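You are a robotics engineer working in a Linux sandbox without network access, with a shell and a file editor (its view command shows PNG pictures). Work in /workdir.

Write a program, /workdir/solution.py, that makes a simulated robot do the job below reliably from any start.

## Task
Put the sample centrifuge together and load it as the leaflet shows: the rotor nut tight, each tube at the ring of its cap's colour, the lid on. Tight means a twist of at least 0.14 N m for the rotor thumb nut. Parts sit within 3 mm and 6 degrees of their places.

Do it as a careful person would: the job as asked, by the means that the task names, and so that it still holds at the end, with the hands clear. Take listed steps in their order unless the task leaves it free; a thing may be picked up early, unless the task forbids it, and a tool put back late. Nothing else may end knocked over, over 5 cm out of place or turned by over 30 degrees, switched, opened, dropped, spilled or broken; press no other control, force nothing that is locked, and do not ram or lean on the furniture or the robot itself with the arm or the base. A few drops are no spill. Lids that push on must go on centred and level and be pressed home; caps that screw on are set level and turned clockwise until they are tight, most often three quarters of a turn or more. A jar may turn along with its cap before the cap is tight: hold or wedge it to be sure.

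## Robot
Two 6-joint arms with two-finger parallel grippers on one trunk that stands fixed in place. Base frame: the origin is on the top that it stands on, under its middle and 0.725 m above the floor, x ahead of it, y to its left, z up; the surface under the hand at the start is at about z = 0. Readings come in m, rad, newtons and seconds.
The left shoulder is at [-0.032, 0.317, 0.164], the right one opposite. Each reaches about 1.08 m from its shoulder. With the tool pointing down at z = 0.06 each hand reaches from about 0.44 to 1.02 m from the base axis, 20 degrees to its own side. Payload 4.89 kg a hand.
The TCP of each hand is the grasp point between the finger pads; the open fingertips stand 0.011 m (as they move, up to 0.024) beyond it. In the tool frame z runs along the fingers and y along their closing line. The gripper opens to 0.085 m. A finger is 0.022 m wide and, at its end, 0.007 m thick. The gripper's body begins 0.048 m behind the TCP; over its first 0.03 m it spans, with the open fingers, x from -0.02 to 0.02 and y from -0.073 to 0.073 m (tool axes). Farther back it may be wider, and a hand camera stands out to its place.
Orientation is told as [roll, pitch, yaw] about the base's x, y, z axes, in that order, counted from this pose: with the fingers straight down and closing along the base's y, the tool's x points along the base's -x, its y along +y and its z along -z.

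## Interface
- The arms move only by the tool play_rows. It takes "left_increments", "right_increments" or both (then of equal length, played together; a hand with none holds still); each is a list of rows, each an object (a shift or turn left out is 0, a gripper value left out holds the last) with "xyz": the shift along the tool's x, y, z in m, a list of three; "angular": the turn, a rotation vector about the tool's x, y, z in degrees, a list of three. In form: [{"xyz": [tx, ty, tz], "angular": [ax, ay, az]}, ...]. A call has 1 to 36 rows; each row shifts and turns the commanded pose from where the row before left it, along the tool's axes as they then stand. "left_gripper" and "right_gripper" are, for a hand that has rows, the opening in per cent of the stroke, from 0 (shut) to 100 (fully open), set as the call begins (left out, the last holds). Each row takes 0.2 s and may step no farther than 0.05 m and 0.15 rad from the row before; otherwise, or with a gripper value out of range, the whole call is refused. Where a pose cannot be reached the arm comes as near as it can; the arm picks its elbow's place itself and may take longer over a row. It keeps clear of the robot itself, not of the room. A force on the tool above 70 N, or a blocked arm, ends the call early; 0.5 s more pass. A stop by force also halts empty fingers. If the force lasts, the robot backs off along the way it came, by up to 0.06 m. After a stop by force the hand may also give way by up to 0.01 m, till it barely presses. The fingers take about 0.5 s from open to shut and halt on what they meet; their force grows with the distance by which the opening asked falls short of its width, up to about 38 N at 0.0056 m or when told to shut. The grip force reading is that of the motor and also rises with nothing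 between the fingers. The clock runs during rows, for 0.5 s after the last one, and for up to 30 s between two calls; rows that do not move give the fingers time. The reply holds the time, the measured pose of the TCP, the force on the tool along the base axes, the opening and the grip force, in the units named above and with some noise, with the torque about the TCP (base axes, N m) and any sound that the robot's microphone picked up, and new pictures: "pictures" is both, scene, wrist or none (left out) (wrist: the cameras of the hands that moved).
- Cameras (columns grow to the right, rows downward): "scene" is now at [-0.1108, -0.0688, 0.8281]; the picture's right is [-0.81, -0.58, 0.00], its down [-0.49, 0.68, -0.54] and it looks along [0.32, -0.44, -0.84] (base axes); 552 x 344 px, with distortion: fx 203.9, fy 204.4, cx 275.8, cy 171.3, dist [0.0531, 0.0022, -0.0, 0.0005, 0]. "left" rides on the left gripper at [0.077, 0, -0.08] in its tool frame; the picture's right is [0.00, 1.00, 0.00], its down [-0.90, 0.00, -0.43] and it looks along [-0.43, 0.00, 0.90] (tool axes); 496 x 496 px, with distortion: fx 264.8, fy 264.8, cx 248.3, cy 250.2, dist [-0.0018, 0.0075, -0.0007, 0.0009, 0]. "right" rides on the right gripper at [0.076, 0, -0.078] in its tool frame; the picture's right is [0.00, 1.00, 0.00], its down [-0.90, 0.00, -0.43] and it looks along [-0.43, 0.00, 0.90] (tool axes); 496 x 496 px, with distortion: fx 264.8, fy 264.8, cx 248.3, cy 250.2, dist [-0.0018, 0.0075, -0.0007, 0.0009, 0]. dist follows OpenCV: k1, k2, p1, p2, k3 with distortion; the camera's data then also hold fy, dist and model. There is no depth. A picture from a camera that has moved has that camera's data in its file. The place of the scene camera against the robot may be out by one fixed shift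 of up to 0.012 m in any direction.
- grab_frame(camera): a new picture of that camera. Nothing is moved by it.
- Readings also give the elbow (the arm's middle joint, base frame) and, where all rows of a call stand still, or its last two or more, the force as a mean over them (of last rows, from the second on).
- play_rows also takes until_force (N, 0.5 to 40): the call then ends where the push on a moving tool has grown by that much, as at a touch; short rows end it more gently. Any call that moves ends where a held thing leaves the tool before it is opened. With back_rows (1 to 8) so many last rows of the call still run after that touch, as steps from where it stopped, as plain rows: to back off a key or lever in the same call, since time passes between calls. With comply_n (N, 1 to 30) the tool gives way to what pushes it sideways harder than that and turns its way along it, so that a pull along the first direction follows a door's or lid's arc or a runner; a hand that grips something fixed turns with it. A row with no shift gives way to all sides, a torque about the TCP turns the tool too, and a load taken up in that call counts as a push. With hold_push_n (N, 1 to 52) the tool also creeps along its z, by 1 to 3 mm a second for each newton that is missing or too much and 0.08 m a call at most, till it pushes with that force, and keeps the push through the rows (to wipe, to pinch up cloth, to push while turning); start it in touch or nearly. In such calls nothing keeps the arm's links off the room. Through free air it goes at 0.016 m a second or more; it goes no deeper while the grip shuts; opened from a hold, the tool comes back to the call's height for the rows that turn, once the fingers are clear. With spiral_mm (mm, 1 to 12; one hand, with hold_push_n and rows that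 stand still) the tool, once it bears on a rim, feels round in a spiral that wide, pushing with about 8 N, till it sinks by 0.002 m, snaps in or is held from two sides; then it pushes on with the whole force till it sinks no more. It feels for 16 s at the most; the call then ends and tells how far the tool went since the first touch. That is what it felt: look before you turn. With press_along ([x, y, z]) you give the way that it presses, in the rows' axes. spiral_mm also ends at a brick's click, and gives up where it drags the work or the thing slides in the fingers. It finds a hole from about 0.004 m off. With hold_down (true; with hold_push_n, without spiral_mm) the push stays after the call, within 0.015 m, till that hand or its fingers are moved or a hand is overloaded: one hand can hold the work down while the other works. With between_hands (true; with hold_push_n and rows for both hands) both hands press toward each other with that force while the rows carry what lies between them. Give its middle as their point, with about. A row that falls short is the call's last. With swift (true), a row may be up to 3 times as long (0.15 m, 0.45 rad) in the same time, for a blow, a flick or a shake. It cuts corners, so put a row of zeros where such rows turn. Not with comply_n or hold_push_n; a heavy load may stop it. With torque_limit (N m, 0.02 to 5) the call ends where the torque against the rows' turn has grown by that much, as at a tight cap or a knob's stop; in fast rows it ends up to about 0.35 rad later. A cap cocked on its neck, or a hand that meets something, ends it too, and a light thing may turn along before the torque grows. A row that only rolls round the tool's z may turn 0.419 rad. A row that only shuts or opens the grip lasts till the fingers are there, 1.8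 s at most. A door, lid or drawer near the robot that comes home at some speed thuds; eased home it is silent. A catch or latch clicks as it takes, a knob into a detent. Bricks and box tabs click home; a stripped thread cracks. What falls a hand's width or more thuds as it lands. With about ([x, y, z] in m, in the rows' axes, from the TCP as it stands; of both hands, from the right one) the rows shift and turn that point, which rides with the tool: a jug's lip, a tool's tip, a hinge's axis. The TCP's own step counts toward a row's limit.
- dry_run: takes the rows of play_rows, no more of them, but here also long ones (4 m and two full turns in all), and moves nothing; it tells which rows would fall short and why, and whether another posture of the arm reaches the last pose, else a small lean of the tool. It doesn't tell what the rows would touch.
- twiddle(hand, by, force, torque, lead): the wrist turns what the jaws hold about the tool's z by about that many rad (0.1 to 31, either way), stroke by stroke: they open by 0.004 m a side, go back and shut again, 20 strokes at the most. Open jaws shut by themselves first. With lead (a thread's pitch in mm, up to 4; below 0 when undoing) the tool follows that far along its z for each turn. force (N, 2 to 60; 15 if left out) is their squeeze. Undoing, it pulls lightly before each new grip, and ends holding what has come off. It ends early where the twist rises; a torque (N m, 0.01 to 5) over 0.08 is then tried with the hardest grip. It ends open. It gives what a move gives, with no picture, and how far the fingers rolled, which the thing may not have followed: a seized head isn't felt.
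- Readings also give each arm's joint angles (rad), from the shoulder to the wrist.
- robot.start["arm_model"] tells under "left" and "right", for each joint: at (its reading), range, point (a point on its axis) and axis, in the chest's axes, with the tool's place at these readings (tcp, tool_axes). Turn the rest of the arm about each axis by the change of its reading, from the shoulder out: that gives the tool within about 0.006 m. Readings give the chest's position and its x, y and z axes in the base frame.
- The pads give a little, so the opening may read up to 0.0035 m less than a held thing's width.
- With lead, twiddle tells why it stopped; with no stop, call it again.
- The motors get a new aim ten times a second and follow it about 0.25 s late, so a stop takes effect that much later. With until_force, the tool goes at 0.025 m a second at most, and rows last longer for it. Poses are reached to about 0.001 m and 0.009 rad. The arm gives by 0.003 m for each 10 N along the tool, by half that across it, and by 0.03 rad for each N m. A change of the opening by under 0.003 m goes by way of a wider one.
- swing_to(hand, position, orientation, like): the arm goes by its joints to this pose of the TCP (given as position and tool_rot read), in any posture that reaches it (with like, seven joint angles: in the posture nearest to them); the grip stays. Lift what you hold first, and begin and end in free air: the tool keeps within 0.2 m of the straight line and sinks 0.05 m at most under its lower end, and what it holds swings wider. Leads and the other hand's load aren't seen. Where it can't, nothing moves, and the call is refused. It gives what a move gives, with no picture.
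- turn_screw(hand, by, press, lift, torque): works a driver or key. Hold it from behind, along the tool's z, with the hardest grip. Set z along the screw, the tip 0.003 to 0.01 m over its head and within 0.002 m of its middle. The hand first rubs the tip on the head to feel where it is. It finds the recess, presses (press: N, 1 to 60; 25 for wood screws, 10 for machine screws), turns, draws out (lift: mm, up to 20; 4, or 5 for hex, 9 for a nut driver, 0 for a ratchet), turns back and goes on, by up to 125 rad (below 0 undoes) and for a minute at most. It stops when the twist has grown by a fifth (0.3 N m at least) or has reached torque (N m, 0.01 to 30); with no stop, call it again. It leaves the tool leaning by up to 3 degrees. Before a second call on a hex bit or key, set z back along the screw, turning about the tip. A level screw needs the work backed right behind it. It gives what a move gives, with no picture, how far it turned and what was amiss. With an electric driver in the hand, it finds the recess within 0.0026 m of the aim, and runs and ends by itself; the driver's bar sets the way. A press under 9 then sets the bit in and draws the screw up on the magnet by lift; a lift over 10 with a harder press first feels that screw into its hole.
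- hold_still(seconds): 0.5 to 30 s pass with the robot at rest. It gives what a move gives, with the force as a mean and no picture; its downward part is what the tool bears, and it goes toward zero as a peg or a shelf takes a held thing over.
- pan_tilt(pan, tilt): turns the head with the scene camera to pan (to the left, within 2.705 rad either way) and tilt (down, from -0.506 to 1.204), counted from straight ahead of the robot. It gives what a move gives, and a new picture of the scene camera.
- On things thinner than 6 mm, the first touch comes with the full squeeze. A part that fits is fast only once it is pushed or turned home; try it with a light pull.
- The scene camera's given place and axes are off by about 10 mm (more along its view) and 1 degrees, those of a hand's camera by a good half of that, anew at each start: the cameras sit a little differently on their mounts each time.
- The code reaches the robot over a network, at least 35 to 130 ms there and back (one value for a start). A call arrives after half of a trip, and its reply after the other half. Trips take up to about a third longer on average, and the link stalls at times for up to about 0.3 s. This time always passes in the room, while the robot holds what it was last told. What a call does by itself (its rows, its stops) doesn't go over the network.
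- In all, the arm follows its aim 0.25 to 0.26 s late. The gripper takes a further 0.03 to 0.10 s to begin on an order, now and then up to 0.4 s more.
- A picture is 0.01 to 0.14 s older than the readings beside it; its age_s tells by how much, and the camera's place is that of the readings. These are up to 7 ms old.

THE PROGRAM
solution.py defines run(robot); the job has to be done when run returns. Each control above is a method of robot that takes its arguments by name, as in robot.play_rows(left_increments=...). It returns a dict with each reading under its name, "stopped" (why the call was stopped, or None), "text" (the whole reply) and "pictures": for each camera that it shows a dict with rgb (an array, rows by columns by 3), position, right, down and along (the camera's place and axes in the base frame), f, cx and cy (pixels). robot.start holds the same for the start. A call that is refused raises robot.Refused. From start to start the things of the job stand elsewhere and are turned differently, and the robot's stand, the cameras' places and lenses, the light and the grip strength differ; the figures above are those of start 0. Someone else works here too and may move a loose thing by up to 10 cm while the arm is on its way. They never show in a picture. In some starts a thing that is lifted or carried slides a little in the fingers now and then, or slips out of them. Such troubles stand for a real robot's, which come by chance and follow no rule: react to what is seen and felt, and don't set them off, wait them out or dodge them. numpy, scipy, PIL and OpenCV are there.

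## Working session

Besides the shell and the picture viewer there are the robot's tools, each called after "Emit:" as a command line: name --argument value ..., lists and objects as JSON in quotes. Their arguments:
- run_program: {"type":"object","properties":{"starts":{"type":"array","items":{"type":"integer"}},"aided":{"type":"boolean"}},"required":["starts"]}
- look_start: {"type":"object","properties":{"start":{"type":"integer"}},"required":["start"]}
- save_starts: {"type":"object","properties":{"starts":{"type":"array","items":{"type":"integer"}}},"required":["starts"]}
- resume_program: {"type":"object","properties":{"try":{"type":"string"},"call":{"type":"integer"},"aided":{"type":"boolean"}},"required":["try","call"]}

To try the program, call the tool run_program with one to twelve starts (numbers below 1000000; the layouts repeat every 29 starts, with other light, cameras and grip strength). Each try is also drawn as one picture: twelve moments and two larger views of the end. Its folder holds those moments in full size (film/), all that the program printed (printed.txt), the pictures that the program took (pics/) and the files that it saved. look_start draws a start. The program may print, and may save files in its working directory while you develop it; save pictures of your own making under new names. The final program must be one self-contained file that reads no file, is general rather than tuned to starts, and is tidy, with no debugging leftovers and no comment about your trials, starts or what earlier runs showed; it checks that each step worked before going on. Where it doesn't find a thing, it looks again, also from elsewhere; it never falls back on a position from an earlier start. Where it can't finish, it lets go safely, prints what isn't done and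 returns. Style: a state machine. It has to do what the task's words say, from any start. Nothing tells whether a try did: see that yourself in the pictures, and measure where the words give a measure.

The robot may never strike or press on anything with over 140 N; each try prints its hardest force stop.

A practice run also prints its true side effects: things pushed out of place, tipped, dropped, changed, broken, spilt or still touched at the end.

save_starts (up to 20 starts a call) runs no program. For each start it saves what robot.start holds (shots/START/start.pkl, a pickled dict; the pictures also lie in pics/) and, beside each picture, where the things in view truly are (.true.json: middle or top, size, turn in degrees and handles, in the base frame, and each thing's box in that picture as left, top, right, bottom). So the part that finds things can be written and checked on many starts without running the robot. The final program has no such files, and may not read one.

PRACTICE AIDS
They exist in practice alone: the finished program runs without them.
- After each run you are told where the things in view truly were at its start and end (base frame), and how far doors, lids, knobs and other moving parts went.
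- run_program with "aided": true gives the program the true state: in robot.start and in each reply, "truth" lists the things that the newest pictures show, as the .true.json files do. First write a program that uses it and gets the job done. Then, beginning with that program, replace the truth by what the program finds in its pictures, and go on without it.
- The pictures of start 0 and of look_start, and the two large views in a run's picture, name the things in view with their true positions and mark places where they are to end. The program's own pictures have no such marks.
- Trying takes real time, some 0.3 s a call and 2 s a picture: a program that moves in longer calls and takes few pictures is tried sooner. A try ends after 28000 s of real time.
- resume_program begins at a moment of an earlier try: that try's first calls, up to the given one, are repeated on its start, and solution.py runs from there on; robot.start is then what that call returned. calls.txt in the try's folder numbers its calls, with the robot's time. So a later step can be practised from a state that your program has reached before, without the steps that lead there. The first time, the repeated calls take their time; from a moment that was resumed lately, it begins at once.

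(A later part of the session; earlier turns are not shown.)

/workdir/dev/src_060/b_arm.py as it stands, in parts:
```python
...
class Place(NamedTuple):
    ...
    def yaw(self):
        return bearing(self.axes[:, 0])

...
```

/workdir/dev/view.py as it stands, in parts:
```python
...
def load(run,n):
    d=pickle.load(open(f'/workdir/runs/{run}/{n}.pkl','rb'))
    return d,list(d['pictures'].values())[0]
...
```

```bash
cd /workdir; cat src/h_job.py
```

```text
# ---------------------------------------------------------------- the job

class State(Enum):
    BEGIN = auto()
    UNFOLD = auto()
    LOCATE = auto()
    CALIBRATE = auto()
    MEASURE = auto()
    SURVEY = auto()
    CHOOSE = auto()
    SEARCH = auto()
    INSPECT = auto()
    APPROACH = auto()
    RAKE = auto()
    GRIP = auto()
    SET_DOWN = auto()
    CARRY = auto()
    FIT = auto()
    TIGHTEN = auto()
    CHECK = auto()
    RECOVER = auto()
    GIVE_UP = auto()
    FINISH = auto()
    END = auto()


class Step(NamedTuple):
    kind: Kind
    ring: int = 0

    def __str__(self):
        return f"{self.kind.name} {self.ring + 1}" if self.kind.count > 1 else self.kind.name


class Job:
    """The state machine. Each state is a method that returns the next state or raises Trouble."""
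    PATIENCE = 12       # how often a state may come up within one step; choosing and approaching, thrice that
    KNOCKS = 2          # how often a move through free air may meet something
    TWIST = 0.3         # N m for the nut, which needs 0.14

    def __init__(self, robot):
        self.room = Room()
        self.rig = Rig(robot, self.room)
        self.scout = Scout(self.rig)
        self.planner = Planner(self.scout)
        self.steps = [Step(kind, ring) for kind in KINDS[1:] for ring in range(kind.count)]
        self.visits = Counter()
        self.unseen = None
        self.calibrated = []
        self.rotor = None           # the rotor's place on the spindle
        self.ring_colours = []
        self.plan = None
        self.hand = None
        self.held = None            # the held part's place in the tool frame
        self.goal = None
        self.misplaced = 0          # how many of the best set-downs to pass over, as they failed
        self.tight = False          # whether the nut has taken the twist
        self.losses = {kind: [] for kind in KINDS}      # where parts went missing
        self.letdowns = []          # where a close look did not show this step's part
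        self.failed = None          # the state in which the last trouble came up

    def run(self):
        state, endings = State.BEGIN, {State.GIVE_UP: State.FINISH, State.FINISH: State.END}
        while state is not State.END:
            self.visits[state] += 1
            patience = self.PATIENCE * (3 if state in (State.CHOOSE, State.APPROACH) else 1)
            if state not in endings and (self.visits[state] > patience or self.rig.knocks > self.KNOCKS):
                state = State.GIVE_UP
            try:
                state = getattr(self, state.name.lower())()
            except Exception as trouble:
                print(f"{state.name.lower()}: {trouble}")
                self.failed, state = state, endings.get(state, State.RECOVER)
        if self.steps:
            print("Not done: " + ", ".join(map(str, self.steps)))
        else:
            print("Done: the centrifuge is loaded and shut.")

    @property
    def kind(self):
        return self.steps[0].kind

    @property
    def colour(self):
        return self.ring_colours[self.steps[0].ring] if self.kind is TUBE else ""

    def seat(self):
        """Where the present step's part belongs."""
        kind, ring = self.steps[0]
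        if kind is ROTOR:
            return Place.upright(self.room.base.xy, kind.sits, self.room.base.place.yaw)
        if kind in (BUCKET, TUBE):
            return Place.upright(self.rotor.at(ring_middles()[ring]), kind.sits, self.rotor.yaw + RING_ANGLES[ring])
        return Place.upright(self.rotor.origin, kind.sits)

    def on_bench(self, thing):
        room = self.room
        return apart(thing.xy, room.base.xy) > 0.09 and thing.xy[0] < room.back - 0.13 and thing.xy[1] > room.wall

    def note_loss(self, xy):
        self.losses[self.kind] = [*(old for old in self.losses[self.kind][-2:] if apart(old, xy) > 0.02), xy]

    def holds(self):
        slimmest = min([self.kind.width, *(2 * radius for radius, _, _ in self.kind.flanks)])
        return slimmest - 0.005 < self.rig.width(self.hand) < girth(self.plan.thing, self.plan.pose.yaw) + 0.005

    def take_up(self, held):
        self.held = held
        self.rig.loads[self.hand] = NO_BALLS if held is None else balls_of(self.kind, held)

    def let_go(self, slack=SLACK):
        self.rig.play(self.hand, [], girth(self.plan.thing, self.plan.pose.yaw) + slack, rest=3)
        self.take_up(None)

    # getting to know the bench

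    def begin(self):
        """See in the first pictures where the walls are."""
        self.scout.map_walls()
        return State.UNFOLD

    def unfold(self):
        """Bring both arms into the posture for which all moves are planned."""
        for hand in HANDS:
            self.rig.unfold(hand)
        return State.LOCATE

    def locate(self):
        """Find the rotor and the centrifuge roughly, with the cameras as they are given."""
        room, scout = self.room, self.scout
        self.unseen = np.where(scout.cells[:, 1] < room.wall + 1.1, 1.0, 0.1)
        found = {thing.kind: thing for thing in scout.search({BASE: 1, ROTOR: 1}, self.unseen, 10)}
        if len(found) < 2:
            raise Trouble("the centrifuge and its rotor were not both found")
        room.base, room.things = found[BASE], [found[ROTOR]]
        room.clutter = 0.11
        return State.CALIBRATE

    def calibrate(self):
        """Calibrate both hand cameras; after three rounds one has to do."""
        for hand in HANDS:
            if hand not in self.calibrated and self.scout.calibrate(hand, self.room.things[0].place):
                self.calibrated.append(hand)
        if len(self.calibrated) < (2 if self.visits[State.CALIBRATE] < 3 else 1):
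            raise Trouble("the pictures of the rotor do not agree")
        self.scout.hands = self.calibrated
        return State.MEASURE

    def measure(self):
        """Measure the spindle and the turn of its tang: at first, and again if the rotor would not go on."""
        room, scout = self.room, self.scout
        fresh = self.visits[State.MEASURE] > 1 or self.plan is not None
        found = scout.search({BASE: 1}, scout.interest(room.base.xy, 0.15), 5, [] if fresh else scout.views)
        if not found:
            raise Trouble("the centrifuge was not found")
        room.base = found[0]
        room.base.place = scout.spindle()
        self.rig.stops = None
        return State.CHOOSE if self.plan else State.SURVEY

    def survey(self):
        """Map all the parts, as things to take and as things to keep clear of."""
        room, scout = self.room, self.scout
        unseen = np.maximum(self.unseen, 0.15) * scout.interest(room.base.xy, 0.56)
        found = scout.search({kind: kind.count for kind in KINDS[1:]}, unseen, 12, scout.views, self.on_bench)
        room.things = []
        for thing in found:
            room.add(thing)
        room.clutter = 0.045
        scout.map_walls()
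        self.visits.clear()
        return State.CHOOSE

    # taking a part

    def candidates(self):
        return [thing for thing in self.room.things if (thing.kind, thing.colour) == (self.kind, self.colour)]

    def choose(self):
        """Plan the grip. Things for which there is none are looked at again."""
        self.room.base.laden = self.kind in (TUBE, LID)
        things = self.candidates()
        plan = self.planner.best([thing for thing in things if thing.sure], self.seat())
        if plan is None:
            return State.INSPECT if things else State.SEARCH
        self.plan, self.hand = plan, plan.hand
        return State.APPROACH

    def search(self):
        """Look for a missing part, standing or fallen: round where it was last, then all over the bench.

        A find counts for less each time that a close look has let it down.
        """
        room, scout, rounds = self.room, self.scout, self.visits[State.SEARCH]
        near = self.losses[self.kind] if rounds % 3 else []
        unseen = np.max([scout.interest(xy, 0.13) for xy in near] or [scout.interest(room.base.xy, 0.6)], axis=0)
        finders = find, functools.partial(find_lying, odds=scout.odds)

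        def credit(thing):
            possible = (thing.colour == self.colour and self.on_bench(thing) and room.vacant(thing.xy)
                        and min((apart(thing.xy, xy) for xy in near), default=0) < 0.3)
            return possible * 0.3 ** sum(apart(thing.xy, xy) < 0.01 for xy in self.letdowns)

        for thing in scout.search({self.kind: 1}, unseen, 5 if near else 10, credit=credit, finders=finders):
            room.add(thing)
        return State.CHOOSE

    def inspect(self):
        """Settle by close pictures whether a doubtful find is the part."""
        thing = min(self.candidates(), key=lambda each: (each.sure, -each.score))
        try:
            place = self.scout.confirm(thing)
        except NoWay:
            place = None
        self.room.remove(thing)
        if place is None:
            self.letdowns.append(thing.xy)
        else:
            self.room.add(Thing(thing.kind, place, 1.0, thing.colour))
        return State.CHOOSE

    def approach(self):
        """Look at the part from just above it. The hand goes in only if the part is where the plan has it."""
        _, hand, thing, pose, _, stroke = self.plan
        onward = [backed_off(pose, 0.04), backed_off(pose, 0.02), pose, lifted(pose, thing)]
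        view = self.rig.look_from(hand, backed_off(pose), opening_for(thing, pose.yaw) * (stroke is None), onward)
        place = self.scout.spot(self.scout.note(view), thing)
        self.room.remove(thing)
        if place is None:
            self.note_loss(thing.xy)
            self.letdowns.append(thing.xy)
            self.planner.failures.append((hand, pose))
            return State.SEARCH
        was, thing.place = thing.place, place
        self.room.add(thing)
        if apart(place.origin, was.origin) > 0.006:
            return State.CHOOSE
        if stroke is not None:
            self.goal = pose._replace(p=pose.frame.within(was).carried_by(place).origin)
            return State.RAKE
        grips = [(cost, grip) for cost, grip in self.planner.grips(hand, thing, [pose.pitch])
                 if abs(wrap(grip.yaw - pose.yaw)) < 0.12]
        if not grips:
            return State.CHOOSE
        _, self.goal = min(grips, key=lambda grip: grip[0])
        return State.GRIP

    def rake(self):
        """Roll a fallen part away from what it lies against, by two light strokes of the shut fingers' ends."""
        rig, (_, hand, thing, pose, _, stroke) = self.rig, self.plan
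        self.planner.failures.append((hand, pose))
        self.planner.hemmed_in = None
        for _ in range(2):
            goal = self.goal.shifted(rig.settle(hand, self.goal.shifted(0.03 * UP)))
            rig.slide(hand, goal.shifted(-0.006 * UP), 0.003, until_force=2, rest=1)
            short = rig.pose(hand).p[2] - goal.p[2]
            if short > 0.01:
                raise Trouble(f"the fingers met something over the {thing.kind.name}")
            start = goal.shifted((short - 0.0015) * UP)
            end = start.shifted(stroke)
            rig.slide(hand, start, rest=1)
            rig.slide(hand, end.shifted(max(0.0, 0.002 - fingertip_z(end)) * UP), 0.002, until_force=10)
            rig.slide(hand, backed_off(rig.pose(hand), 0.04), 0.01)
        thing.place = thing.place._replace(origin=thing.place.origin + point(stroke, 0.0))
        return State.CHOOSE

    def grip(self):
        rig, hand, thing = self.rig, self.hand, self.plan.thing
        for left in (0.007, 0.0):
            lag = np.maximum(rig.aim[hand].origin - rig.pose(hand).p, (-1, -1, -0.001))
            if rig.slide(hand, backed_off(self.goal, left).shifted(0.9 * lag), 0.005, until_force=5, rest=1)["stopped"]:
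                rig.slide(hand, backed_off(self.goal))
                self.planner.hemmed_in = thing
                raise Trouble(f"the fingers met something on their way to the {thing.kind.name}")
        before = rig.pose(hand)
        rig.play(hand, [], 0.0, rest=4)
        if not self.holds():
            self.let_go()
            rig.slide(hand, backed_off(self.goal))
            raise Trouble(f"the {thing.kind.name} was not between the fingers")
        self.room.remove(thing)
        if thing.kind is TUBE and not thing.lying:
            self.room.holes.append(thing.xy)
        self.take_up(held_as(thing, before._replace(p=rig.pose(hand).p)))
        if rig.slide(hand, lifted(self.goal, thing), 0.015, rest=1)["stopped"] or not self.holds():
            raise Trouble(f"the {thing.kind.name} did not come up")
        self.visits[State.CARRY] = self.visits[State.FIT] = 0
        return State.CARRY if self.plan.direct else State.SET_DOWN

    def look_at_load(self, poses, height):
        """Take the held part to this height over the first reachable of these poses, and measure how it sits."""
        for pose in poses:
            over = pose.shifted((height - self.held.carried_by(pose.frame).origin[2]) * UP)
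            try:
                view = self.rig.look_from(self.hand, over, then=[pose])
            except NoWay:
                continue
            if not self.holds():
                raise Trouble(f"the {self.kind.name} is no longer in the fingers")
            seen = in_hand(view, self.kind, self.held)
            if seen.match > 0.4:
                self.take_up(seen.place)
            elif height == CARRY_Z:
                raise Trouble(f"the {self.kind.name} does not show as it was taken")
            return pose, view
        raise NoWay(f"no way was found to put the {self.kind.name} down")

    def lower(self, pose, force):
        """Lower the hand till it touches or is just under this pose. Returns how far above the pose it is."""
        reply = self.rig.slide(self.hand, pose.shifted(-0.001 * UP), 0.003, until_force=force, rest=1)
        if not self.holds():
            raise Trouble(f"the {self.kind.name} is no longer in the fingers: {reply['stopped']}")
        return self.rig.pose(self.hand).p[2] - pose.p[2]

    def set_down(self):
        """Put the held part down, at worst where it was, to take it anew with a grip that serves better."""
        kind, planned, thing = self.kind, self.held, self.plan.thing
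        poses = self.planner.set_downs(self.hand, kind, planned, self.seat())
        back = put_pose(planned, thing.place.origin, self.plan.pose.yaw, thing.lying and kind.lies[1])
        pose, _ = self.look_at_load(
            itertools.chain(itertools.islice(poses, self.misplaced, self.misplaced + 8), [back]), 0.08)
        if pose is back:
            self.planner.failures.append((self.hand, self.plan.pose))
        place = planned.carried_by(pose.frame)
        pose = put_pose(self.held, place.origin, pose.yaw, place.axes[2, 2] < 0.5 and kind.lies[1])
        self.misplaced += 3
        if self.rig.gap(self.hand, pose, kind.width + SLACK, low=True) < -0.003:
            raise Trouble(f"the {kind.name} has slid too far to be put down here")
        self.release(pose)
        self.misplaced = 0
        return State.MEASURE if kind is ROTOR and self.visits[State.FIT] else State.CHOOSE

    def release(self, pose):
        """Lower the held part by touch to about this pose, and leave it there."""
        rig, hand, kind = self.rig, self.hand, self.kind
        rig.slide(hand, pose.shifted(0.05 * UP), 0.015)
        spare = min(0.03, fingertip_z(pose) - 0.001)
        if self.lower(pose.shifted(-spare * UP), 3) - spare > 0.01:
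            raise Trouble(f"something is where the {kind.name} was to go")
        thing = Thing(kind, at_rest(kind, self.held.carried_by(rig.frame(hand))), 1.0, self.colour)
        self.let_go()
        self.room.add(thing)
        rig.slide(hand, backed_off(rig.pose(hand)), 0.015)

    # fitting a part

    def carry(self):
        """Bring the part over its seat, and measure both in one picture."""
        kind = self.kind
        fits = sorted(self.planner.fits(self.hand, kind, self.held, self.seat()), key=lambda each: each[0])
        if not fits or self.visits[State.CARRY] > 3:
            return State.SET_DOWN
        retries = (self.visits[State.CARRY] - 1) % max(len(fits), 1)
        pose, view = self.look_at_load([pose for _, pose in fits[retries:] + fits[:retries]], CARRY_Z)
        if kind not in (ROTOR, LID):
            self.find_rotor(view)
        seat = self.seat()
        yaws = seat_yaws(kind, self.held, seat) if kind is ROTOR else [pose.yaw]
        self.goal = put_pose(self.held, seat.origin, min(yaws, key=lambda yaw: abs(wrap(yaw - pose.yaw))))
        if self.rig.gap(self.hand, self.goal, kind.width, skip=[self.room.base], low=True) < 0.002:
            raise Trouble(f"the {kind.name} sits too far askew in the fingers")
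        return State.FIT

    def find_rotor(self, view):
        """Measure the mounted rotor anew; it has some play on the tang, and the centrifuge may have been moved."""
        def measured(xy, yaw):
            guesses = (Place.upright(xy, ROTOR.sits, yaw + turn) for turn in (0.0, 0.05, -0.05))
            return max((fit([view], ROTOR, guess, (0.002, 0.002, 0, 0, 0, 0.03)) for guess in guesses),
                       key=lambda each: each.match)

        origin, yaw = self.rotor.origin, self.rotor.yaw
        seen = measured(origin, yaw)
        if seen.match < 0.4:
            moved = [measured(thing.xy, yaw + wrap(thing.place.yaw - yaw, math.pi))
                     for thing in find(view, ROTOR, origin, 0.13, ROTOR.sits)[:1]]
            if not moved or moved[0].match < 0.6:
                raise Trouble("the rotor does not show where it was")
            seen = moved[0]
        self.rotor = seen.place
        self.room.base.place = self.room.base.place._replace(origin=point(seen.place.origin, 0.0))

    def fit(self):
        """Lower the part onto its seat, feeling for the hole or the tang where it catches."""
        rig, hand, kind, goal = self.rig, self.hand, self.kind, self.goal
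        goal = goal.shifted(rig.settle(hand, goal.shifted((kind.enters - kind.sits + 0.004) * UP), self.held.origin))
        if kind is BUCKET:
            goal = goal.shifted(max(0.0, ROTOR_TOP + 0.0025 - fingertip_z(goal)) * UP)
        push = {"press_along": (-UP @ goal.axes).tolist(), "hold_push_n": 9}
        short = self.lower(goal, 7)
        for turn in (0.0, 0.0, 0.06, -0.06) if kind is ROTOR else (0.0,):
            if short > 0.004:
                if turn:
                    over = self.seat().origin + (short + 0.003) * UP
                    rig.slide(hand, put_pose(self.held, over, goal.yaw + turn), 0.003)
                rig.play(hand, [], rest=5, spiral_mm=3, **push)
                short = self.lower(rig.pose(hand).at_height(goal.p[2]), 7)
        if short > 0.004:
            raise Trouble(f"the {kind.name} stays {1000 * short:.0f} mm above its seat")
        if kind is LID:
            rig.play(hand, [], rest=6, **push)
            rig.slide(hand, rig.pose(hand).at_height(goal.p[2] + short))
        self.let_go(0.012)
        rig.slide(hand, rig.pose(hand).shifted(0.075 * UP), 0.015)
        self.tight = False
        return State.CHECK

    def tighten(self):
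        """Spin the nut down with the wrist till it takes the twist."""
        rig = self.rig
        middle = point(self.rotor.origin, TIGHT_NUT.sits + 0.0075 + TIP)
        turns = []
        for hand in self.scout.hands:
            gaps = [rig.gap(hand, Pose(middle, yaw), 0.05, skip=[self.room.base], low=True) for yaw in YAWS]
            turns += [(self.planner.strain(hand, Pose(middle, yaw), gap) + np.mean(np.less(gaps, 0)) * 3, hand, yaw)
                      for yaw, gap in zip(YAWS, gaps) if gap > Rig.SAFE]
        if not turns:
            raise Trouble("no hand reaches the nut")
        _, self.hand, yaw = min(turns)
        pose = Pose(middle, yaw)
        self.find_rotor(rig.look_from(self.hand, pose.shifted(0.07 * UP), NUT.width + SLACK, [pose]))
        pose = Pose(point(self.rotor.origin, middle[2]), yaw)
        pose = pose.shifted(rig.settle(self.hand, pose.shifted(0.025 * UP)))
        for _ in range(6):
            if rig.slide(self.hand, pose, 0.005, until_force=6)["stopped"]:
                raise Trouble("the fingers met something beside the nut")
            reply = rig.call("twiddle", self.hand, hand=self.hand, by=25, force=15, torque=self.TWIST, lead=1.25)
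            if rig.width(self.hand) < NUT.width:
                raise Trouble("the nut is not between the fingers")
            if "twist" in (reply["stopped"] or ""):
                rig.slide(self.hand, rig.pose(self.hand).shifted(0.07 * UP), 0.015)
                self.tight, self.visits[State.CHECK] = True, 0
                return State.CHECK
            pose = Pose(point(rig.pose(self.hand).p, middle[2]), rig.pose(self.hand).yaw)
        raise Trouble("the nut turns without getting tight")

    def check(self):
        """See in a picture that the part is home."""
        kind, seat = self.kind, self.seat()
        views = self.scout.views_over(self.hand, seat.at(kind.height * UP), self.visits[State.CHECK] > 1)
        if kind is ROTOR:
            home = self.check_rotor(views[0])
        else:
            if kind is not LID:
                self.find_rotor(views[0])
            heights = [kind.sits]
            if kind is NUT:
                heights = [TIGHT_NUT.sits] if self.tight else np.linspace(NUT.sits, TIGHT_NUT.sits, 3)
            home = any(is_home(views, kind, Place.upright(self.seat().origin, z), self.colour) for z in heights)
        if not home:
            self.tight = False
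            raise Trouble(f"the {kind.name} does not show in its place")
        if kind is NUT and not self.tight:
            return State.TIGHTEN
        if kind is LID:
            self.room.add(Thing(LID, seat, 1.0))
        self.steps.pop(0)
        self.visits.clear()
        self.letdowns = []
        return State.CHOOSE if self.steps else State.FINISH

    def check_rotor(self, view):
        """Whether the rotor sits level and low on the spindle. Reads the colours of its rings."""
        for thing in find(view, ROTOR, self.room.base.xy, 0.01, ROTOR.sits)[:1]:
            seen = fit([view], ROTOR, thing.place, (0.002, 0.002, 0.004, 0.03, 0.03, 0.05))
            if seen.match > 0.6 and abs(seen.place.origin[2] - ROTOR.sits) < 0.003:
                self.rotor = Place.upright(seen.place.origin, ROTOR.sits, seen.place.yaw)
                rims = [band(view, self.rotor.at(middle), 0.0145, 0.0165) for middle in ring_middles()]
                shares = [[tinted(rim, colour).mean() for colour in COLOURS] for rim in rims]
                self.ring_colours = [COLOURS[index] for index in linear_sum_assignment(
                    np.repeat(shares, 2, axis=1), maximize=True)[1] // 2]
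                return True
        return False

    # trouble and the end

    def rise(self):
        """Lift the working hand straight up, clear of what it was at."""
        rig, hand = self.rig, self.hand
        pose = rig.pose(hand)
        lowest = min([pose.p[2] - TIP, *(placed(rig.loads[hand], pose)[:, 2] - 0.01)])
        for rise in np.arange(CARRY_Z - lowest, 0.0, -0.02):
            if rig.gap(hand, pose.shifted(rise * UP), rig.width(hand)) > Rig.SAFE:
                rig.slide(hand, pose.shifted(rise * UP), 0.015, rest=1)
                break

    def recover(self):
        """Get clear, see what the fingers hold, and take up the step again from there."""
        self.visits[State.RECOVER] -= 1
        if self.failed in (State.LOCATE, State.CALIBRATE):
            return State.LOCATE
        if self.failed in (State.MEASURE, State.SURVEY) or self.hand is None:
            return self.failed
        if self.failed is State.RECOVER:
            return State.GIVE_UP
        dropped = self.held is not None and not self.holds()
        here = self.rig.pose(self.hand).p[:2]
        if dropped or self.failed is State.CHECK:
            self.note_loss(here)
        if dropped:
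            self.let_go()
        self.rise()
        if self.held is not None:
            return State.SET_DOWN if self.failed is State.SET_DOWN else State.CARRY
        if dropped:
            return State.CHECK if apart(here, self.seat().origin) < 0.04 else State.SEARCH
        if self.failed is State.TIGHTEN or self.failed is State.CHECK and self.visits[State.CHECK] % 3:
            return State.CHECK
        if self.failed in (State.APPROACH, State.GRIP):
            self.planner.failures.append((self.hand, self.plan.pose))
        return State.SEARCH if self.failed is State.CHECK else State.CHOOSE

    def give_up(self):
        """Put what is still held back where it was taken."""
        if self.held is not None and self.holds():
            self.rig.travel(self.hand, lifted(self.plan.pose, self.plan.thing))
            self.release(self.plan.pose)
        return State.FINISH

    def finish(self):
        """Take both hands clear."""
        rig = self.rig
        for hand in HANDS:
            if rig.pose(hand).p[2] < 0.33:
                rig.retire(hand, rig.rests_clear_of(hand, rig.balls(rig.other(hand))))
        return State.END


def run(robot):
    Job(robot).run()
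```

```bash
cd /workdir; ls runs/065_start280; for d in runs/06[0-35]_*; do echo -n "$d "; grep -m1 -A1 '^SURVEY' $d/log.txt | tail -1 | sed -E 's/.*base \[[^]]*\] ([-0-9.]+).*/\1/' | python3 -c "import sys,math; print(round(math.degrees(float(sys.stdin.read())),1), end=' ')"; grep -o 'at the end.*rotor middle[^;]*' $d/*.txt | head -1 | sed -E 's/.*turned ([-0-9.]+).*/\1/'; echo; done 2>&1 | grep -v '^$' | head -50; cat dev/log.py | head -120
```

```text
calls.txt
film
film.png
log.txt
pics
printed.txt
snaps.pkl
solution.py
views.pkl
runs/060_start249 Traceback (most recent call last):
  File "<string>", line 1, in <module>
    import sys,math; print(round(math.degrees(float(sys.stdin.read())),1), end=' ')
                                              ~~~~~^^^^^^^^^^^^^^^^^^
ValueError: could not convert string to float: '    #36 r 13  p[ 0.4632 -0.3125  0.3604] r[0.003 0.004 0.26 ] w0.0855 F[0.3, 0.1, 0.4] e[-2.5 -1.2  0.4] \n'
runs/060_start250 Traceback (most recent call last):
  File "<string>", line 1, in <module>
    import sys,math; print(round(math.degrees(float(sys.stdin.read())),1), end=' ')
                                              ~~~~~^^^^^^^^^^^^^^^^^^
ValueError: could not convert string to float: '    #38 r 9  p[ 0.5366 -0.1441  0.3615] r[0.004 0.    0.522] w0.0853 F[-0.1, -0.8, -0.2] e[0.3 0.9 1.5] \n'
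runs/060_start251 Traceback (most recent call last):
  File "<string>", line 1, in <module>
    import sys,math; print(round(math.degrees(float(sys.stdin.read())),1), end=' ')
                                              ~~~~~^^^^^^^^^^^^^^^^^^
ValueError: could not convert string to float: '    #44 r 15  p[ 0.4666 -0.3089  0.4992] r[0.002 0.002 0.265] w0.0852 F[-0.2, 0.1, 0.4] e[ 0.9  2.4 -0.8] \n'
runs/060_start252 Traceback (most recent call last):
  File "<string>", line 1, in <module>
    import sys,math; print(round(math.degrees(float(sys.stdin.read())),1), end=' ')
                                              ~~~~~^^^^^^^^^^^^^^^^^^
ValueError: could not convert string to float: "    #41 r 13 {'right_gripper': 99.99999999999999} p[ 0.2192 -0.9009  0.2931] r[ 0.002  0.248 -2.351] w0.0854 F[0.2, -0.1, -0.4] e[-0.8 -0.9  3.1] \n"
runs/060_start253 Traceback (most recent call last):
  File "<string>", line 1, in <module>
    import sys,math; print(round(math.degrees(float(sys.stdin.read())),1), end=' ')
                                              ~~~~~^^^^^^^^^^^^^^^^^^
ValueError: could not convert string to float: '    #45 l 20  p[0.4505 0.0312 0.3616] r[-0.005  0.005 -0.784] w0.085 F[-0.3, -0.1, -0.5] e[1.6 0.1 1.6] \n'
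runs/060_start254 Traceback (most recent call last):
  File "<string>", line 1, in <module>
    import sys,math; print(round(math.degrees(float(sys.stdin.read())),1), end=' ')
                                              ~~~~~^^^^^^^^^^^^^^^^^^
ValueError: could not convert string to float: "    #43 r 32 {'right_gripper': 99.99999999999999} p[ 0.3198 -0.8     0.2905] r[-0.003  0.248  1.571] w0.0853 F[-0.1, 0.7, -1.0] e[-0.2  0.   0.5] \n"
runs/060_start255 Traceback (most recent call last):
  File "<string>", line 1, in <module>
    import sys,math; print(round(math.degrees(float(sys.stdin.read())),1), end=' ')
                                              ~~~~~^^^^^^^^^^^^^^^^^^
ValueError: could not convert string to float: "    #49 r 13 {'right_gripper': 99.99999999999999} p[ 0.2219 -0.8985  0.2937] r[ 0.002  0.245 -2.355] w0.0854 F[-0.1, 0.1, 0.6] e[1.9 1.5 3.7] \n"
runs/061_start256 Traceback (most recent call last):
  File "<string>", line 1, in <module>
    import sys,math; print(round(math.degrees(float(sys.stdin.read())),1), end=' ')
                                              ~~~~~^^^^^^^^^^^^^^^^^^
ValueError: could not convert string to float: "    #43 r 10 {'right_gripper': 99.99999999999999} p[ 0.3168 -0.4015  0.2917] r[0.002 0.251 1.573] w0.0853 F[0.3, -0.2, -0.8] e[-3.2 -1.5  1.7] \n"
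runs/061_start257 Traceback (most recent call last):
  File "<string>", line 1, in <module>
    import sys,math; print(round(math.degrees(float(sys.stdin.read())),1), end=' ')
                                              ~~~~~^^^^^^^^^^^^^^^^^^
ValueError: could not convert string to float: '    #38 r 12  p[ 0.5944 -0.2766  0.359 ] r[ 0.001 -0.002  0.258] w0.0853 F[-0.7, 0.4, -0.2] e[ 3.1  1.  -1. ] \n'
runs/061_start258 Traceback (most recent call last):
  File "<string>", line 1, in <module>
    import sys,math; print(round(math.degrees(float(sys.stdin.read())),1), end=' ')
                                              ~~~~~^^^^^^^^^^^^^^^^^^
ValueError: could not convert string to float: '    #37 r 13  p[ 0.4657 -0.3105  0.3587] r[0.002 0.    0.265] w0.0852 F[0.8, -0.3, 0.3] e[ 0.   0.8 -1.3] \n'


import pickle, time, traceback
np.set_printoptions(precision=4, suppress=True, linewidth=200)
class Tap:
    def __init__(s, robot, out):
        s._r, s._out, s.n, s.start, s.Refused, s.t = robot, out, 0, robot.start, robot.Refused, 0
    def __getattr__(s, name):
        def call(**kw):
            rep = getattr(s._r, name)(**kw); s.n += 1; s.t = rep.get('time', s.t); s.last = rep
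            if name == 'dry_run':
                s.n -= 0
                if 'short' in rep['text']: s._out.write(f"    #{s.n} dry {rep['text'][:250]}\n")
                return rep
            h = kw.get('hand') or ('left' if 'left_increments' in kw else 'right')
            odd = [l for l in rep['text'].split('\n') if not l.startswith(('left_', 'right_', 'chest', 'head', 'time', 'truth', 'left joints', 'right joints', 'stops so far')) and 'picture' not in l[:40] and l.strip()]
            if any(w in ' '.join(odd) for w in ('leant', 'struck', 'thud', 'heard', 'sound', 'left the', 'blocked', 'above 70')): print(f'#{s.n}', ' | '.join(odd)[:140])
            opts = {k: v for k, v in kw.items() if not k.endswith('increments') and k not in ('pictures', 'press_along')}
            s._out.write(f"    #{s.n} {h[0]} {len(kw.get(h + '_increments', []))} {opts or ''} p{np.array(rep[h + '_position'])} r{np.round(rep[h + '_tool_rot'], 3)} w{rep[h + '_width']} F{rep[h + '_force']} e{np.round(1000 * (rep[h + '_position'] - s.rig.aim[h][0]), 1)} {' | '.join(odd)[:330]}\n")
            return rep
        return call
def snapshot(job, name):
    room, rig = job.room, job.rig
    T = lambda t: t and (t.kind.name, tuple(t.place), t.score, t.colour)
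    return dict(state=name, room=dict(wall=room.wall, back=room.back, clutter=room.clutter, nooks=list(room.nooks), holes=list(room.holes)), base=T(room.base), things=[T(t) for t in room.things],
                mounts=dict(rig.mounts), lenses={h: tuple(x) for h, x in rig.lenses.items()}, hands=list(job.scout.hands), steps=[(s.kind.name, s.ring) for s in job.steps],
                rotor=job.rotor and tuple(job.rotor), colours=job.ring_colours, hand=job.hand, held=job.held and tuple(job.held), losses={k.name: list(x) for k, x in job.losses.items()}, tight=job.tight,
                plan=job.plan and (job.plan.hand, T(job.plan.thing), tuple(job.plan.pose), job.plan.direct), goal=job.goal and tuple(job.goal))
def restored(robot, S):
    K = {k.name: k for k in KINDS}; T = lambda t: t and Thing(K[t[0]], Place(*t[1]), t[2], t[3])
    robot.start['arm_model'] = S['arm_model']; robot.start['pictures'] = {h: dict(position=[0, 0, 0], right=[1, 0, 0], down=[0, 1, 0], along=[0, 0, 1], rgb=np.zeros((496, 496, 3), np.uint8), f=260, cx=248, cy=248) for h in (*HANDS, 'scene')}
    job = Job(robot); room, rig = job.room, job.rig
    vars(room).update(S['room']); room.base = T(S['base']); room.things = [T(t) for t in S['things']]
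    rig.mounts = S['mounts']; rig.lenses = {h: Place(*x) for h, x in S['lenses'].items()}; rig.stops = None; job.scout.hands = S['hands']
    job.steps = [Step(K[n], r) for n, r in S['steps']]; job.rotor = S['rotor'] and Place(*S['rotor']); job.ring_colours = S['colours']; job.hand = S['hand']; job.losses.update({K[n]: x for n, x in S.get('losses', {}).items()}); job.tight = S['tight']
    job.scout.bare = S['bare'].astype(np.float32) * 0.001; job.goal = S['goal'] and Pose(*S['goal'])
    if S['plan']:
        t = T(S['plan'][1]); t = next((x for x in room.things if apart(x.xy, t.xy) < 1e-6), t); job.plan = Plan(0, S['plan'][0], t, Pose(*S['plan'][2]), S['plan'][3])
    if S['held']: job.take_up(Place(*S['held']))
    job.begin = lambda: State[S['state'].upper()]
    return job
SNAP = None
def hook(job, say): pass
def run(robot):
    snaps = {}
    out = open('log.txt', 'w'); tap = Tap(robot, out); job = restored(tap, SNAP) if SNAP else Job(tap); tap.rig = job.rig; views = []; now = {}
    def say(*a): out.write(' '.join(str(x) for x in a) + '\n'); out.flush()
    orig = job.rig.view_of
    def view_of(hand, reply):
        v = orig(hand, reply)
        views.append(dict(n=tap.n, hand=hand, tool=tuple(v.tool), given=tuple(v.given), opening=v.opening, mount=v.mount, state=now.get('state'), step=now.get('step'),
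                          held=None if job.held is None else tuple(job.held), rotor=None if job.rotor is None else tuple(job.rotor), truth=reply.get('truth'),
                          thing=job.plan and tuple(job.plan.thing.place), picture={k: x for k, x in v.picture.items() if k != 'rgb'}, screens=v.screens))
        return v
    job.rig.view_of = view_of
    hook(job, say)
    def wrapped(name):
        f = getattr(job, name)
        def g():
            now['state'], now['step'] = name, str(job.steps[0]) if job.steps else ''
            snaps[tap.n] = snapshot(job, name)
            say(f'{name.upper()} [{now["step"]}] #{tap.n} t={tap.t:.0f} cpu={time.process_time():.0f}')
            try: r = f()
            except Exception as e:
                say('  TROUBLE', e)
                if not isinstance(e, Trouble): print('CRASH', traceback.format_exc()[-700:])
                raise
            if name in ('search', 'inspect'): say('  cands', [(*np.round(t.xy, 4).tolist(), t.lying and round(bearing(t.place.axes[:, 2]), 2), round(t.score, 2)) for t in job.candidates()])
            if name in ('locate', 'measure', 'survey'):
                say('  wall', job.room.wall, 'base', job.room.base.place.origin, job.room.base.place.yaw, [(t.kind.name, t.colour, *np.round(t.xy, 3).tolist(), round(t.score, 2)) for t in job.room.things])
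            if name in ('locate', 'measure', 'survey'): say('  walls off %.3f %.3f' % (job.room.wall - job.room.base.xy[1] + 0.56, job.room.back - job.room.base.xy[0] - 0.418))
            if name == 'calibrate': say('  mounts', job.rig.mounts)
            if name == 'choose' and r is State.APPROACH: p = job.plan; say('  plan', round(p.cost, 2), p.hand, p.thing.xy, p.thing.colour, round(p.pose.yaw, 2), p.pose.pitch, p.direct, '' if p.stroke is None else f'stroke {p.stroke}')
            return r
        return g
    for st in State:
        if st is not State.END: setattr(job, st.name.lower(), wrapped(st.name.lower()))
    G = globals(); fit0, in_hand0, is_home0 = G['fit'], G['in_hand'], G['is_home']
    last = {}
    def fit1(vs, kind, place, *a, **k):
        r = last['r'] = fit0(vs, kind, place, *a, **k); return r
    def is_home1(vs, kind, seat, colour):
        ok = is_home0(vs, kind, seat, colour); r = last['r']
        say('  home', ok, kind.name, 'd', np.round(1000 * (r.place.origin - seat.origin), 1), 'z %.3f match %.2f shown %.2f' % (seat.origin[2], r.match, r.shown)); return ok
    G['is_home'] = is_home1
    spot0 = job.scout.spot
    def spot1(view, thing):
        p = spot0(view, thing)
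        say('  spot', None if p is None else (np.round(p.origin, 4).tolist(), np.round(1000 * (p.origin - thing.place.origin), 1).tolist(), round(fit0([view], thing.kind, p, np.zeros(6), reaches=(1.5,)).match, 2)))
        if p is not None and apart(p.origin, thing.place.origin) > 0.008: print(f'#{tap.n} moved', thing.kind.name, np.round(1000 * (p.origin - thing.place.origin)))
        return p
    job.scout.spot = spot1
    def in_hand1(view, kind, held):
        now['quiet'] = True; r = in_hand0(view, kind, held); now['quiet'] = False
        d = np.round(1000 * (r.place.at(kind.hold * UP) - held.at(kind.hold * UP)), 1); turn = np.round(Rotation.from_matrix(r.place.axes @ held.axes.T).as_rotvec(), 3)
        say('  in_hand', kind.name, 'd', d, 'turn', turn, 'match %.2f' % r.match)
        if np.abs(d).max() > 2.5 or np.abs(turn).max() > 0.05: print(f'#{tap.n} slid', kind.name, d, turn[1], '%.2f' % r.match)
        return r
    G['fit'], G['in_hand'] = fit1, in_hand1
    try: job.run()
    except Exception: print(traceback.format_exc()[-900:])
    finally:
        G['fit'], G['in_hand'], G['is_home'] = fit0, in_hand0, is_home0
        say('END', tap.n, tap.t); print('calls', tap.n, 'time', tap.t, 'pics', len(views), 'cpu', round(time.process_time()), 'MB', __import__('resource').getrusage(0).ru_maxrss // 1024)
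        pickle.dump(views, open('views.pkl', 'wb')); job.scout.clearance(np.zeros((1, 2))); pickle.dump((snaps, np.minimum(job.scout.bare * 1000, 255).astype(np.uint8), robot.start['arm_model']), open('snaps.pkl', 'wb')); out.close()
```

```bash
cd /workdir; cat > dev/t98.py <<'E'
import pickle, glob, math, numpy as np
out=[]
for d in sorted(glob.glob('/workdir/runs/06[0-35]_*')):
    snaps=pickle.load(open(d+'/snaps.pkl','rb'))[0]
    ks=sorted(snaps); yaw=lambda p: math.degrees(math.atan2(p[1][1,0],p[1][0,0]))
    b=yaw(snaps[ks[-1]]['base'][1])
    first=next(snaps[k] for k in ks if snaps[k]['rotor'])
    w=lambda a:(a+90)%180-90
    out.append(f"{d[-3:]}: base {b:.1f} first {w(yaw(first['rotor'])-b):+.1f} end {w(yaw(snaps[ks[-1]]['rotor'])-b):+.1f}")
print('\n'.join(out))
E
python3 dev/t98.py
```

```text
249: base 88.7 first -0.1 end -2.8
250: base 88.9 first +0.0 end +1.3
251: base 91.1 first -0.6 end -1.3
252: base 88.8 first +0.0 end +1.1
253: base 88.8 first -0.2 end +2.4
254: base 88.8 first +0.1 end +0.5
255: base 88.8 first -0.4 end -1.6
256: base 89.0 first +0.2 end +1.9
257: base 88.7 first +0.2 end +0.1
258: base 88.9 first +0.3 end +2.0
259: base 88.9 first +0.4 end +1.0
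260: base 88.6 first -0.3 end +1.2
261: base 91.1 first +0.3 end +1.7
262: base 88.8 first +0.2 end +2.3
263: base 89.0 first +0.1 end +1.1
264: base 90.9 first -0.0 end +0.1
265: base 88.7 first -0.5 end +2.2
266: base 88.5 first +0.0 end +0.6
267: base 88.9 first -0.1 end +1.0
268: base 91.1 first +0.2 end +0.2
269: base 88.7 first -2.2 end -2.1
270: base 88.8 first +1.2 end +4.0
271: base 88.7 first +0.2 end -0.6
272: base 88.9 first -0.1 end +1.2
273: base 90.9 first -0.1 end +0.3
274: base 88.9 first -0.2 end +3.1
275: base 91.1 first -0.2 end -1.0
276: base 89.1 first +0.2 end +2.7
277: base 88.7 first -0.0 end +2.4
278: base 88.6 first -0.1 end -1.6
279: base 88.8 first +0.3 end -1.6
280: base 88.8 first +0.0 end -2.9
281: base 91.3 first -0.3 end -2.0
293: base 91.3 first +0.0 end -2.2
```

```bash
cd /workdir; cat > dev/t98.py <<'E'
import pickle, glob, math, numpy as np, os
rows=[]
for d in sorted(glob.glob('/workdir/runs/0[4-6]*')):
    if not os.path.exists(d+'/snaps.pkl'): continue
    try: snaps=pickle.load(open(d+'/snaps.pkl','rb'))[0]
    except Exception: continue
    ks=[k for k in sorted(snaps) if snaps[k]['rotor']]
    if not ks or 0 not in snaps or snaps[0]['rotor']: continue
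    yaw=lambda p: (math.degrees(math.atan2(p[1][1,0],p[1][0,0])))%180-90
    seq=[(snaps[k]['state'],snaps[k]['steps'][0] if snaps[k]['steps'] else None,yaw(snaps[k]['rotor'])) for k in ks]
    def at(step): return next((y for s,st,y in seq if st==step),np.nan)
    rows.append((d[-12:],seq[0][2],at(('nut',0)),at(('bucket',0)),at(('bucket',3)),at(('tube',0)),seq[-1][2]))
rows.sort(key=lambda r:-abs(r[-1]))
for r in rows[:14]: print(r[0],np.round(r[1:],1))
print(len(rows), np.round(np.percentile([r[-1] for r in rows],[0,5,25,50,75,95,100]),1))
E
python3 dev/t98.py
```

```text
060_start249 [-1.4 -1.4 -1.4 -2.4 -3.  -4.1]
065_start280 [-1.1 -1.1 -1.2 -1.8 -3.2 -4. ]
055_start244 [0.9 0.9 0.8 1.9 nan 3.9]
051_start226 [-1.1 -1.2 -1.2  1.3 -4.2 -3.6]
055_start243 [-1.3 -1.4 -1.4 -2.  -3.8 -3.6]
062_start269 [-3.5 -3.5 -3.6 -3.5 -3.8 -3.5]
045_start208 [-1.5 -1.6 -1.6 -2.7 -0.8 -3.2]
045_start206 [ 0.1  0.1  0.  -2.7  nan -3.2]
045_start205 [-1.5 -1.5 -1.5 -0.  -1.  -3.1]
053_start240 [-1.3 -1.2 -1.3 -1.9 -3.1 -3.1]
065_start278 [-1.5 -1.5 -1.5 -2.5 -2.8 -3. ]
050_start214 [1.  1.  0.9 1.5 3.4 3. ]
049_start209 [-0.9 -0.8 -0.9 -2.5 -2.6 -2.9]
054_start247 [1.2 1.2 1.2 2.4 3.5 2.9]
86 [-4.1 -3.4 -1.1 -0.1  1.   2.8  3.9]
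```

```bash
cd /workdir; grep -A12 -m1 '^FIT \[rotor' runs/065_start280/log.txt | cut -c1-170; cat dev/snap.py
```

```text
FIT [rotor] #55 t=178 cpu=38
    #56 l 5 {'until_force': 6} p[0.281  0.0097 0.2034] r[ 0.    -0.006 -0.742] w0.0333 F[0.3, -0.4, -0.9] e[ 1.4 -0.7 -0.1] 
    #57 l 2 {'until_force': 6} p[0.2799 0.0098 0.1995] r[ 0.    -0.006 -0.742] w0.0333 F[-0.2, -0.1, -1.6] e[ 1.5 -1.3  0. ] 
    #58 l 2 {'until_force': 6} p[0.28   0.0105 0.1954] r[ 0.    -0.006 -0.742] w0.0333 F[0.7, -0.5, -2.1] e[ 1.9 -1.1 -0.1] 
    #59 l 2 {'until_force': 6} p[0.2792 0.0105 0.191 ] r[ 0.    -0.006 -0.742] w0.0333 F[-0.4, 0.2, -0.8] e[ 1.5 -1.  -0.5] 
    #60 l 20 {'until_force': 7} p[0.2794 0.0103 0.1362] r[ 0.    -0.006 -0.742] w0.0333 F[0.1, 0.3, -0.3] e[ 1.7 -1.2  0.7] 
    #61 l 3 {'left_gripper': 54.11764705882352} p[0.2793 0.0103 0.1362] r[ 0.    -0.006 -0.742] w0.0463 F[0.2, -0.4, -0.1] e[ 1.6 -1.2  0.7] 
    #62 l 6  p[0.2805 0.0091 0.2113] r[ 0.    -0.006 -0.742] w0.0467 F[-0.5, -0.8, 0.3] e[ 1.2 -1.2  0.1] 
CHECK [rotor] #62 t=190 cpu=38
    #63 l 2 {'left_gripper': 99.99999999999999} p[0.2806 0.0091 0.2111] r[ 0.    -0.006 -0.742] w0.0853 F[0.1, 0.2, -1.0] e[ 1.3 -1.2 -0.1] 
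CHOOSE [washer] #63 t=192 cpu=38
  plan 1.72 right [0.0906 0.2691]  2.29 0.0 True 
APPROACH [washer] #63 t=192 cpu=39
# usage: snap.py RUN CALL  -> dev/snap_.py
import sys,pickle,zlib,base64
snaps,bare,am=pickle.load(open(f'/workdir/runs/{sys.argv[1]}/snaps.pkl','rb'))
S=dict(snaps[int(sys.argv[2])],bare=bare,arm_model=am); print(S['state'],S['steps'][:1])
if len(sys.argv)>3: S['state']=sys.argv[3]
open('/workdir/dev/snap_.py','w').write("\nimport zlib, base64\nSNAP = pickle.loads(zlib.decompress(base64.b64decode(%r)))\n"%base64.b64encode(zlib.compress(pickle.dumps(S))).decode())
```

```bash
cd /workdir; cat > solution.py <<'E'
import math
def run(robot):
    def show(tag, r): print(tag, round(math.degrees(r['left_tool_rot'][2]+0.742),1), r['left_ft_torque'], r['left_width'], r['stopped'])
    for sign,n in ((1,9),(-1,18)):
        for i in range(n):
            r = robot.play_rows(left_increments=[{"angular":[0,0,sign*1.0]},{},{},{},{}])
            show(sign, r)
            if abs(r['left_ft_torque'][2])>0.3 and i>2: break
    robot.play_rows(left_increments=[{}]*3,left_gripper=55)
    robot.play_rows(left_increments=[{"xyz":[0,0,-0.02]}]*4, pictures='wrist')
E
```

```text
(no output)
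```

Emit:
resume_program --try "065_start280" --call 60

```text
start 280: the program ran to its end; ended at 220 s after 21 calls; force stops 0; side effects: none; picture: runs/066_start280/film.png
truly, at the start (base frame, m): rotor middle [0.243, 0.212, 0.013], turned -67.0 degrees; clamp washer middle [0.09, 0.269, 0.005], turned -99.0 degrees; steel bucket middle [0.081, 0.039, 0.032], turned 40.0 degrees; red capped tube middle [0.315, -0.26, 0.056], turned -90.0 degrees; steel bucket middle [0.255, -0.218, 0.032], turned -157.0 degrees; blue capped tube middle [0.315, -0.137, 0.056], turned -90.0 degrees; steel bucket middle [0.099, -0.144, 0.032], turned -52.0 degrees; yellow capped tube middle [0.315, -0.178, 0.056], turned -90.0 degrees; steel bucket middle [0.401, -0.269, 0.032], turned 137.0 degrees; red capped tube middle [0.315, -0.342, 0.056], turned -90.0 degrees; steel bucket middle [0.134, -0.024, 0.032], turned -81.0 degrees; blue capped tube middle [0.315, -0.219, 0.056], turned -90.0 degrees; steel bucket middle [0.4, -0.16, 0.032], turned 119.0 degrees; yellow capped tube middle [0.315, -0.301, 0.056], turned -90.0 degrees; dome lid middle [0.474, 0.261, 0.05], turned -86.0 degrees; rotor thumb nut middle [0.251, 0.34, 0.008], turned -179.0 degrees
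truly, at the end (base frame, m): rotor middle [0.28, 0.01, 0.116], turned -88.0 degrees; clamp washer middle [0.09, 0.269, 0.005], turned -99.0 degrees; steel bucket middle [0.081, 0.039, 0.032], turned 40.0 degrees; red capped tube middle [0.315, -0.26, 0.056], turned -90.0 degrees; steel bucket middle [0.255, -0.218, 0.032], turned -157.0 degrees; blue capped tube middle [0.315, -0.137, 0.056], turned -90.0 degrees; steel bucket middle [0.099, -0.144, 0.032], turned -52.0 degrees; yellow capped tube middle [0.315, -0.178, 0.056], turned -90.0 degrees; steel bucket middle [0.401, -0.269, 0.032], turned 137.0 degrees; red capped tube middle [0.315, -0.342, 0.056], turned -90.0 degrees; steel bucket middle [0.134, -0.024, 0.032], turned -81.0 degrees; blue capped tube middle [0.315, -0.219, 0.056], turned -90.0 degrees; steel bucket middle [0.4, -0.16, 0.032], turned 119.0 degrees; yellow capped tube middle [0.315, -0.301, 0.056], turned -90.0 degrees; dome lid middle [0.474, 0.261, 0.05], turned -86.0 degrees; rotor thumb nut middle [0.251, 0.34, 0.008], turned -179.0 degrees
1 -0.8 [-0.04, 0.0, -0.02] 0.0332 None
1 -1.8 [0.02, 0.03, 0.03] 0.0332 None
1 -2.8 [0.0, 0.0, 0.01] 0.0332 None
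1 -3.6 [-0.04, -0.01, 0.12] 0.0332 None
1 -4.6 [0.0, -0.04, 0.24] 0.0332 None
1 -5.2 [0.0, 0.03, 0.25] 0.0332 None
1 -6.5 [0.0, -0.01, 0.31] 0.0328 None
-1 -6.0 [0.02, -0.02, 0.13] 0.0328 None
-1 -5.5 [-0.01, 0.01, -0.01] 0.0328 None
-1 -4.2 [0.0, 0.01, -0.01] 0.0328 None
-1 -3.2 [-0.02, 0.05, -0.02] 0.0328 None
-1 -2.2 [-0.02, 0.03, 0.0] 0.0328 None
-1 -1.2 [-0.02, -0.02, -0.01] 0.0328 None
-1 -0.2 [0.01, -0.01, -0.01] 0.0328 None
-1 0.8 [0.01, -0.01, -0.03] 0.0328 None
-1 1.8 [0.03, 0.01, 0.05] 0.0328 None
-1 2.8 [-0.01, 0.01, 0.01] 0.0328 None
-1 3.5 [-0.01, -0.02, -0.15] 0.0328 None
-1 4.2 [0.01, 0.05, -0.37] 0.0328 None
```

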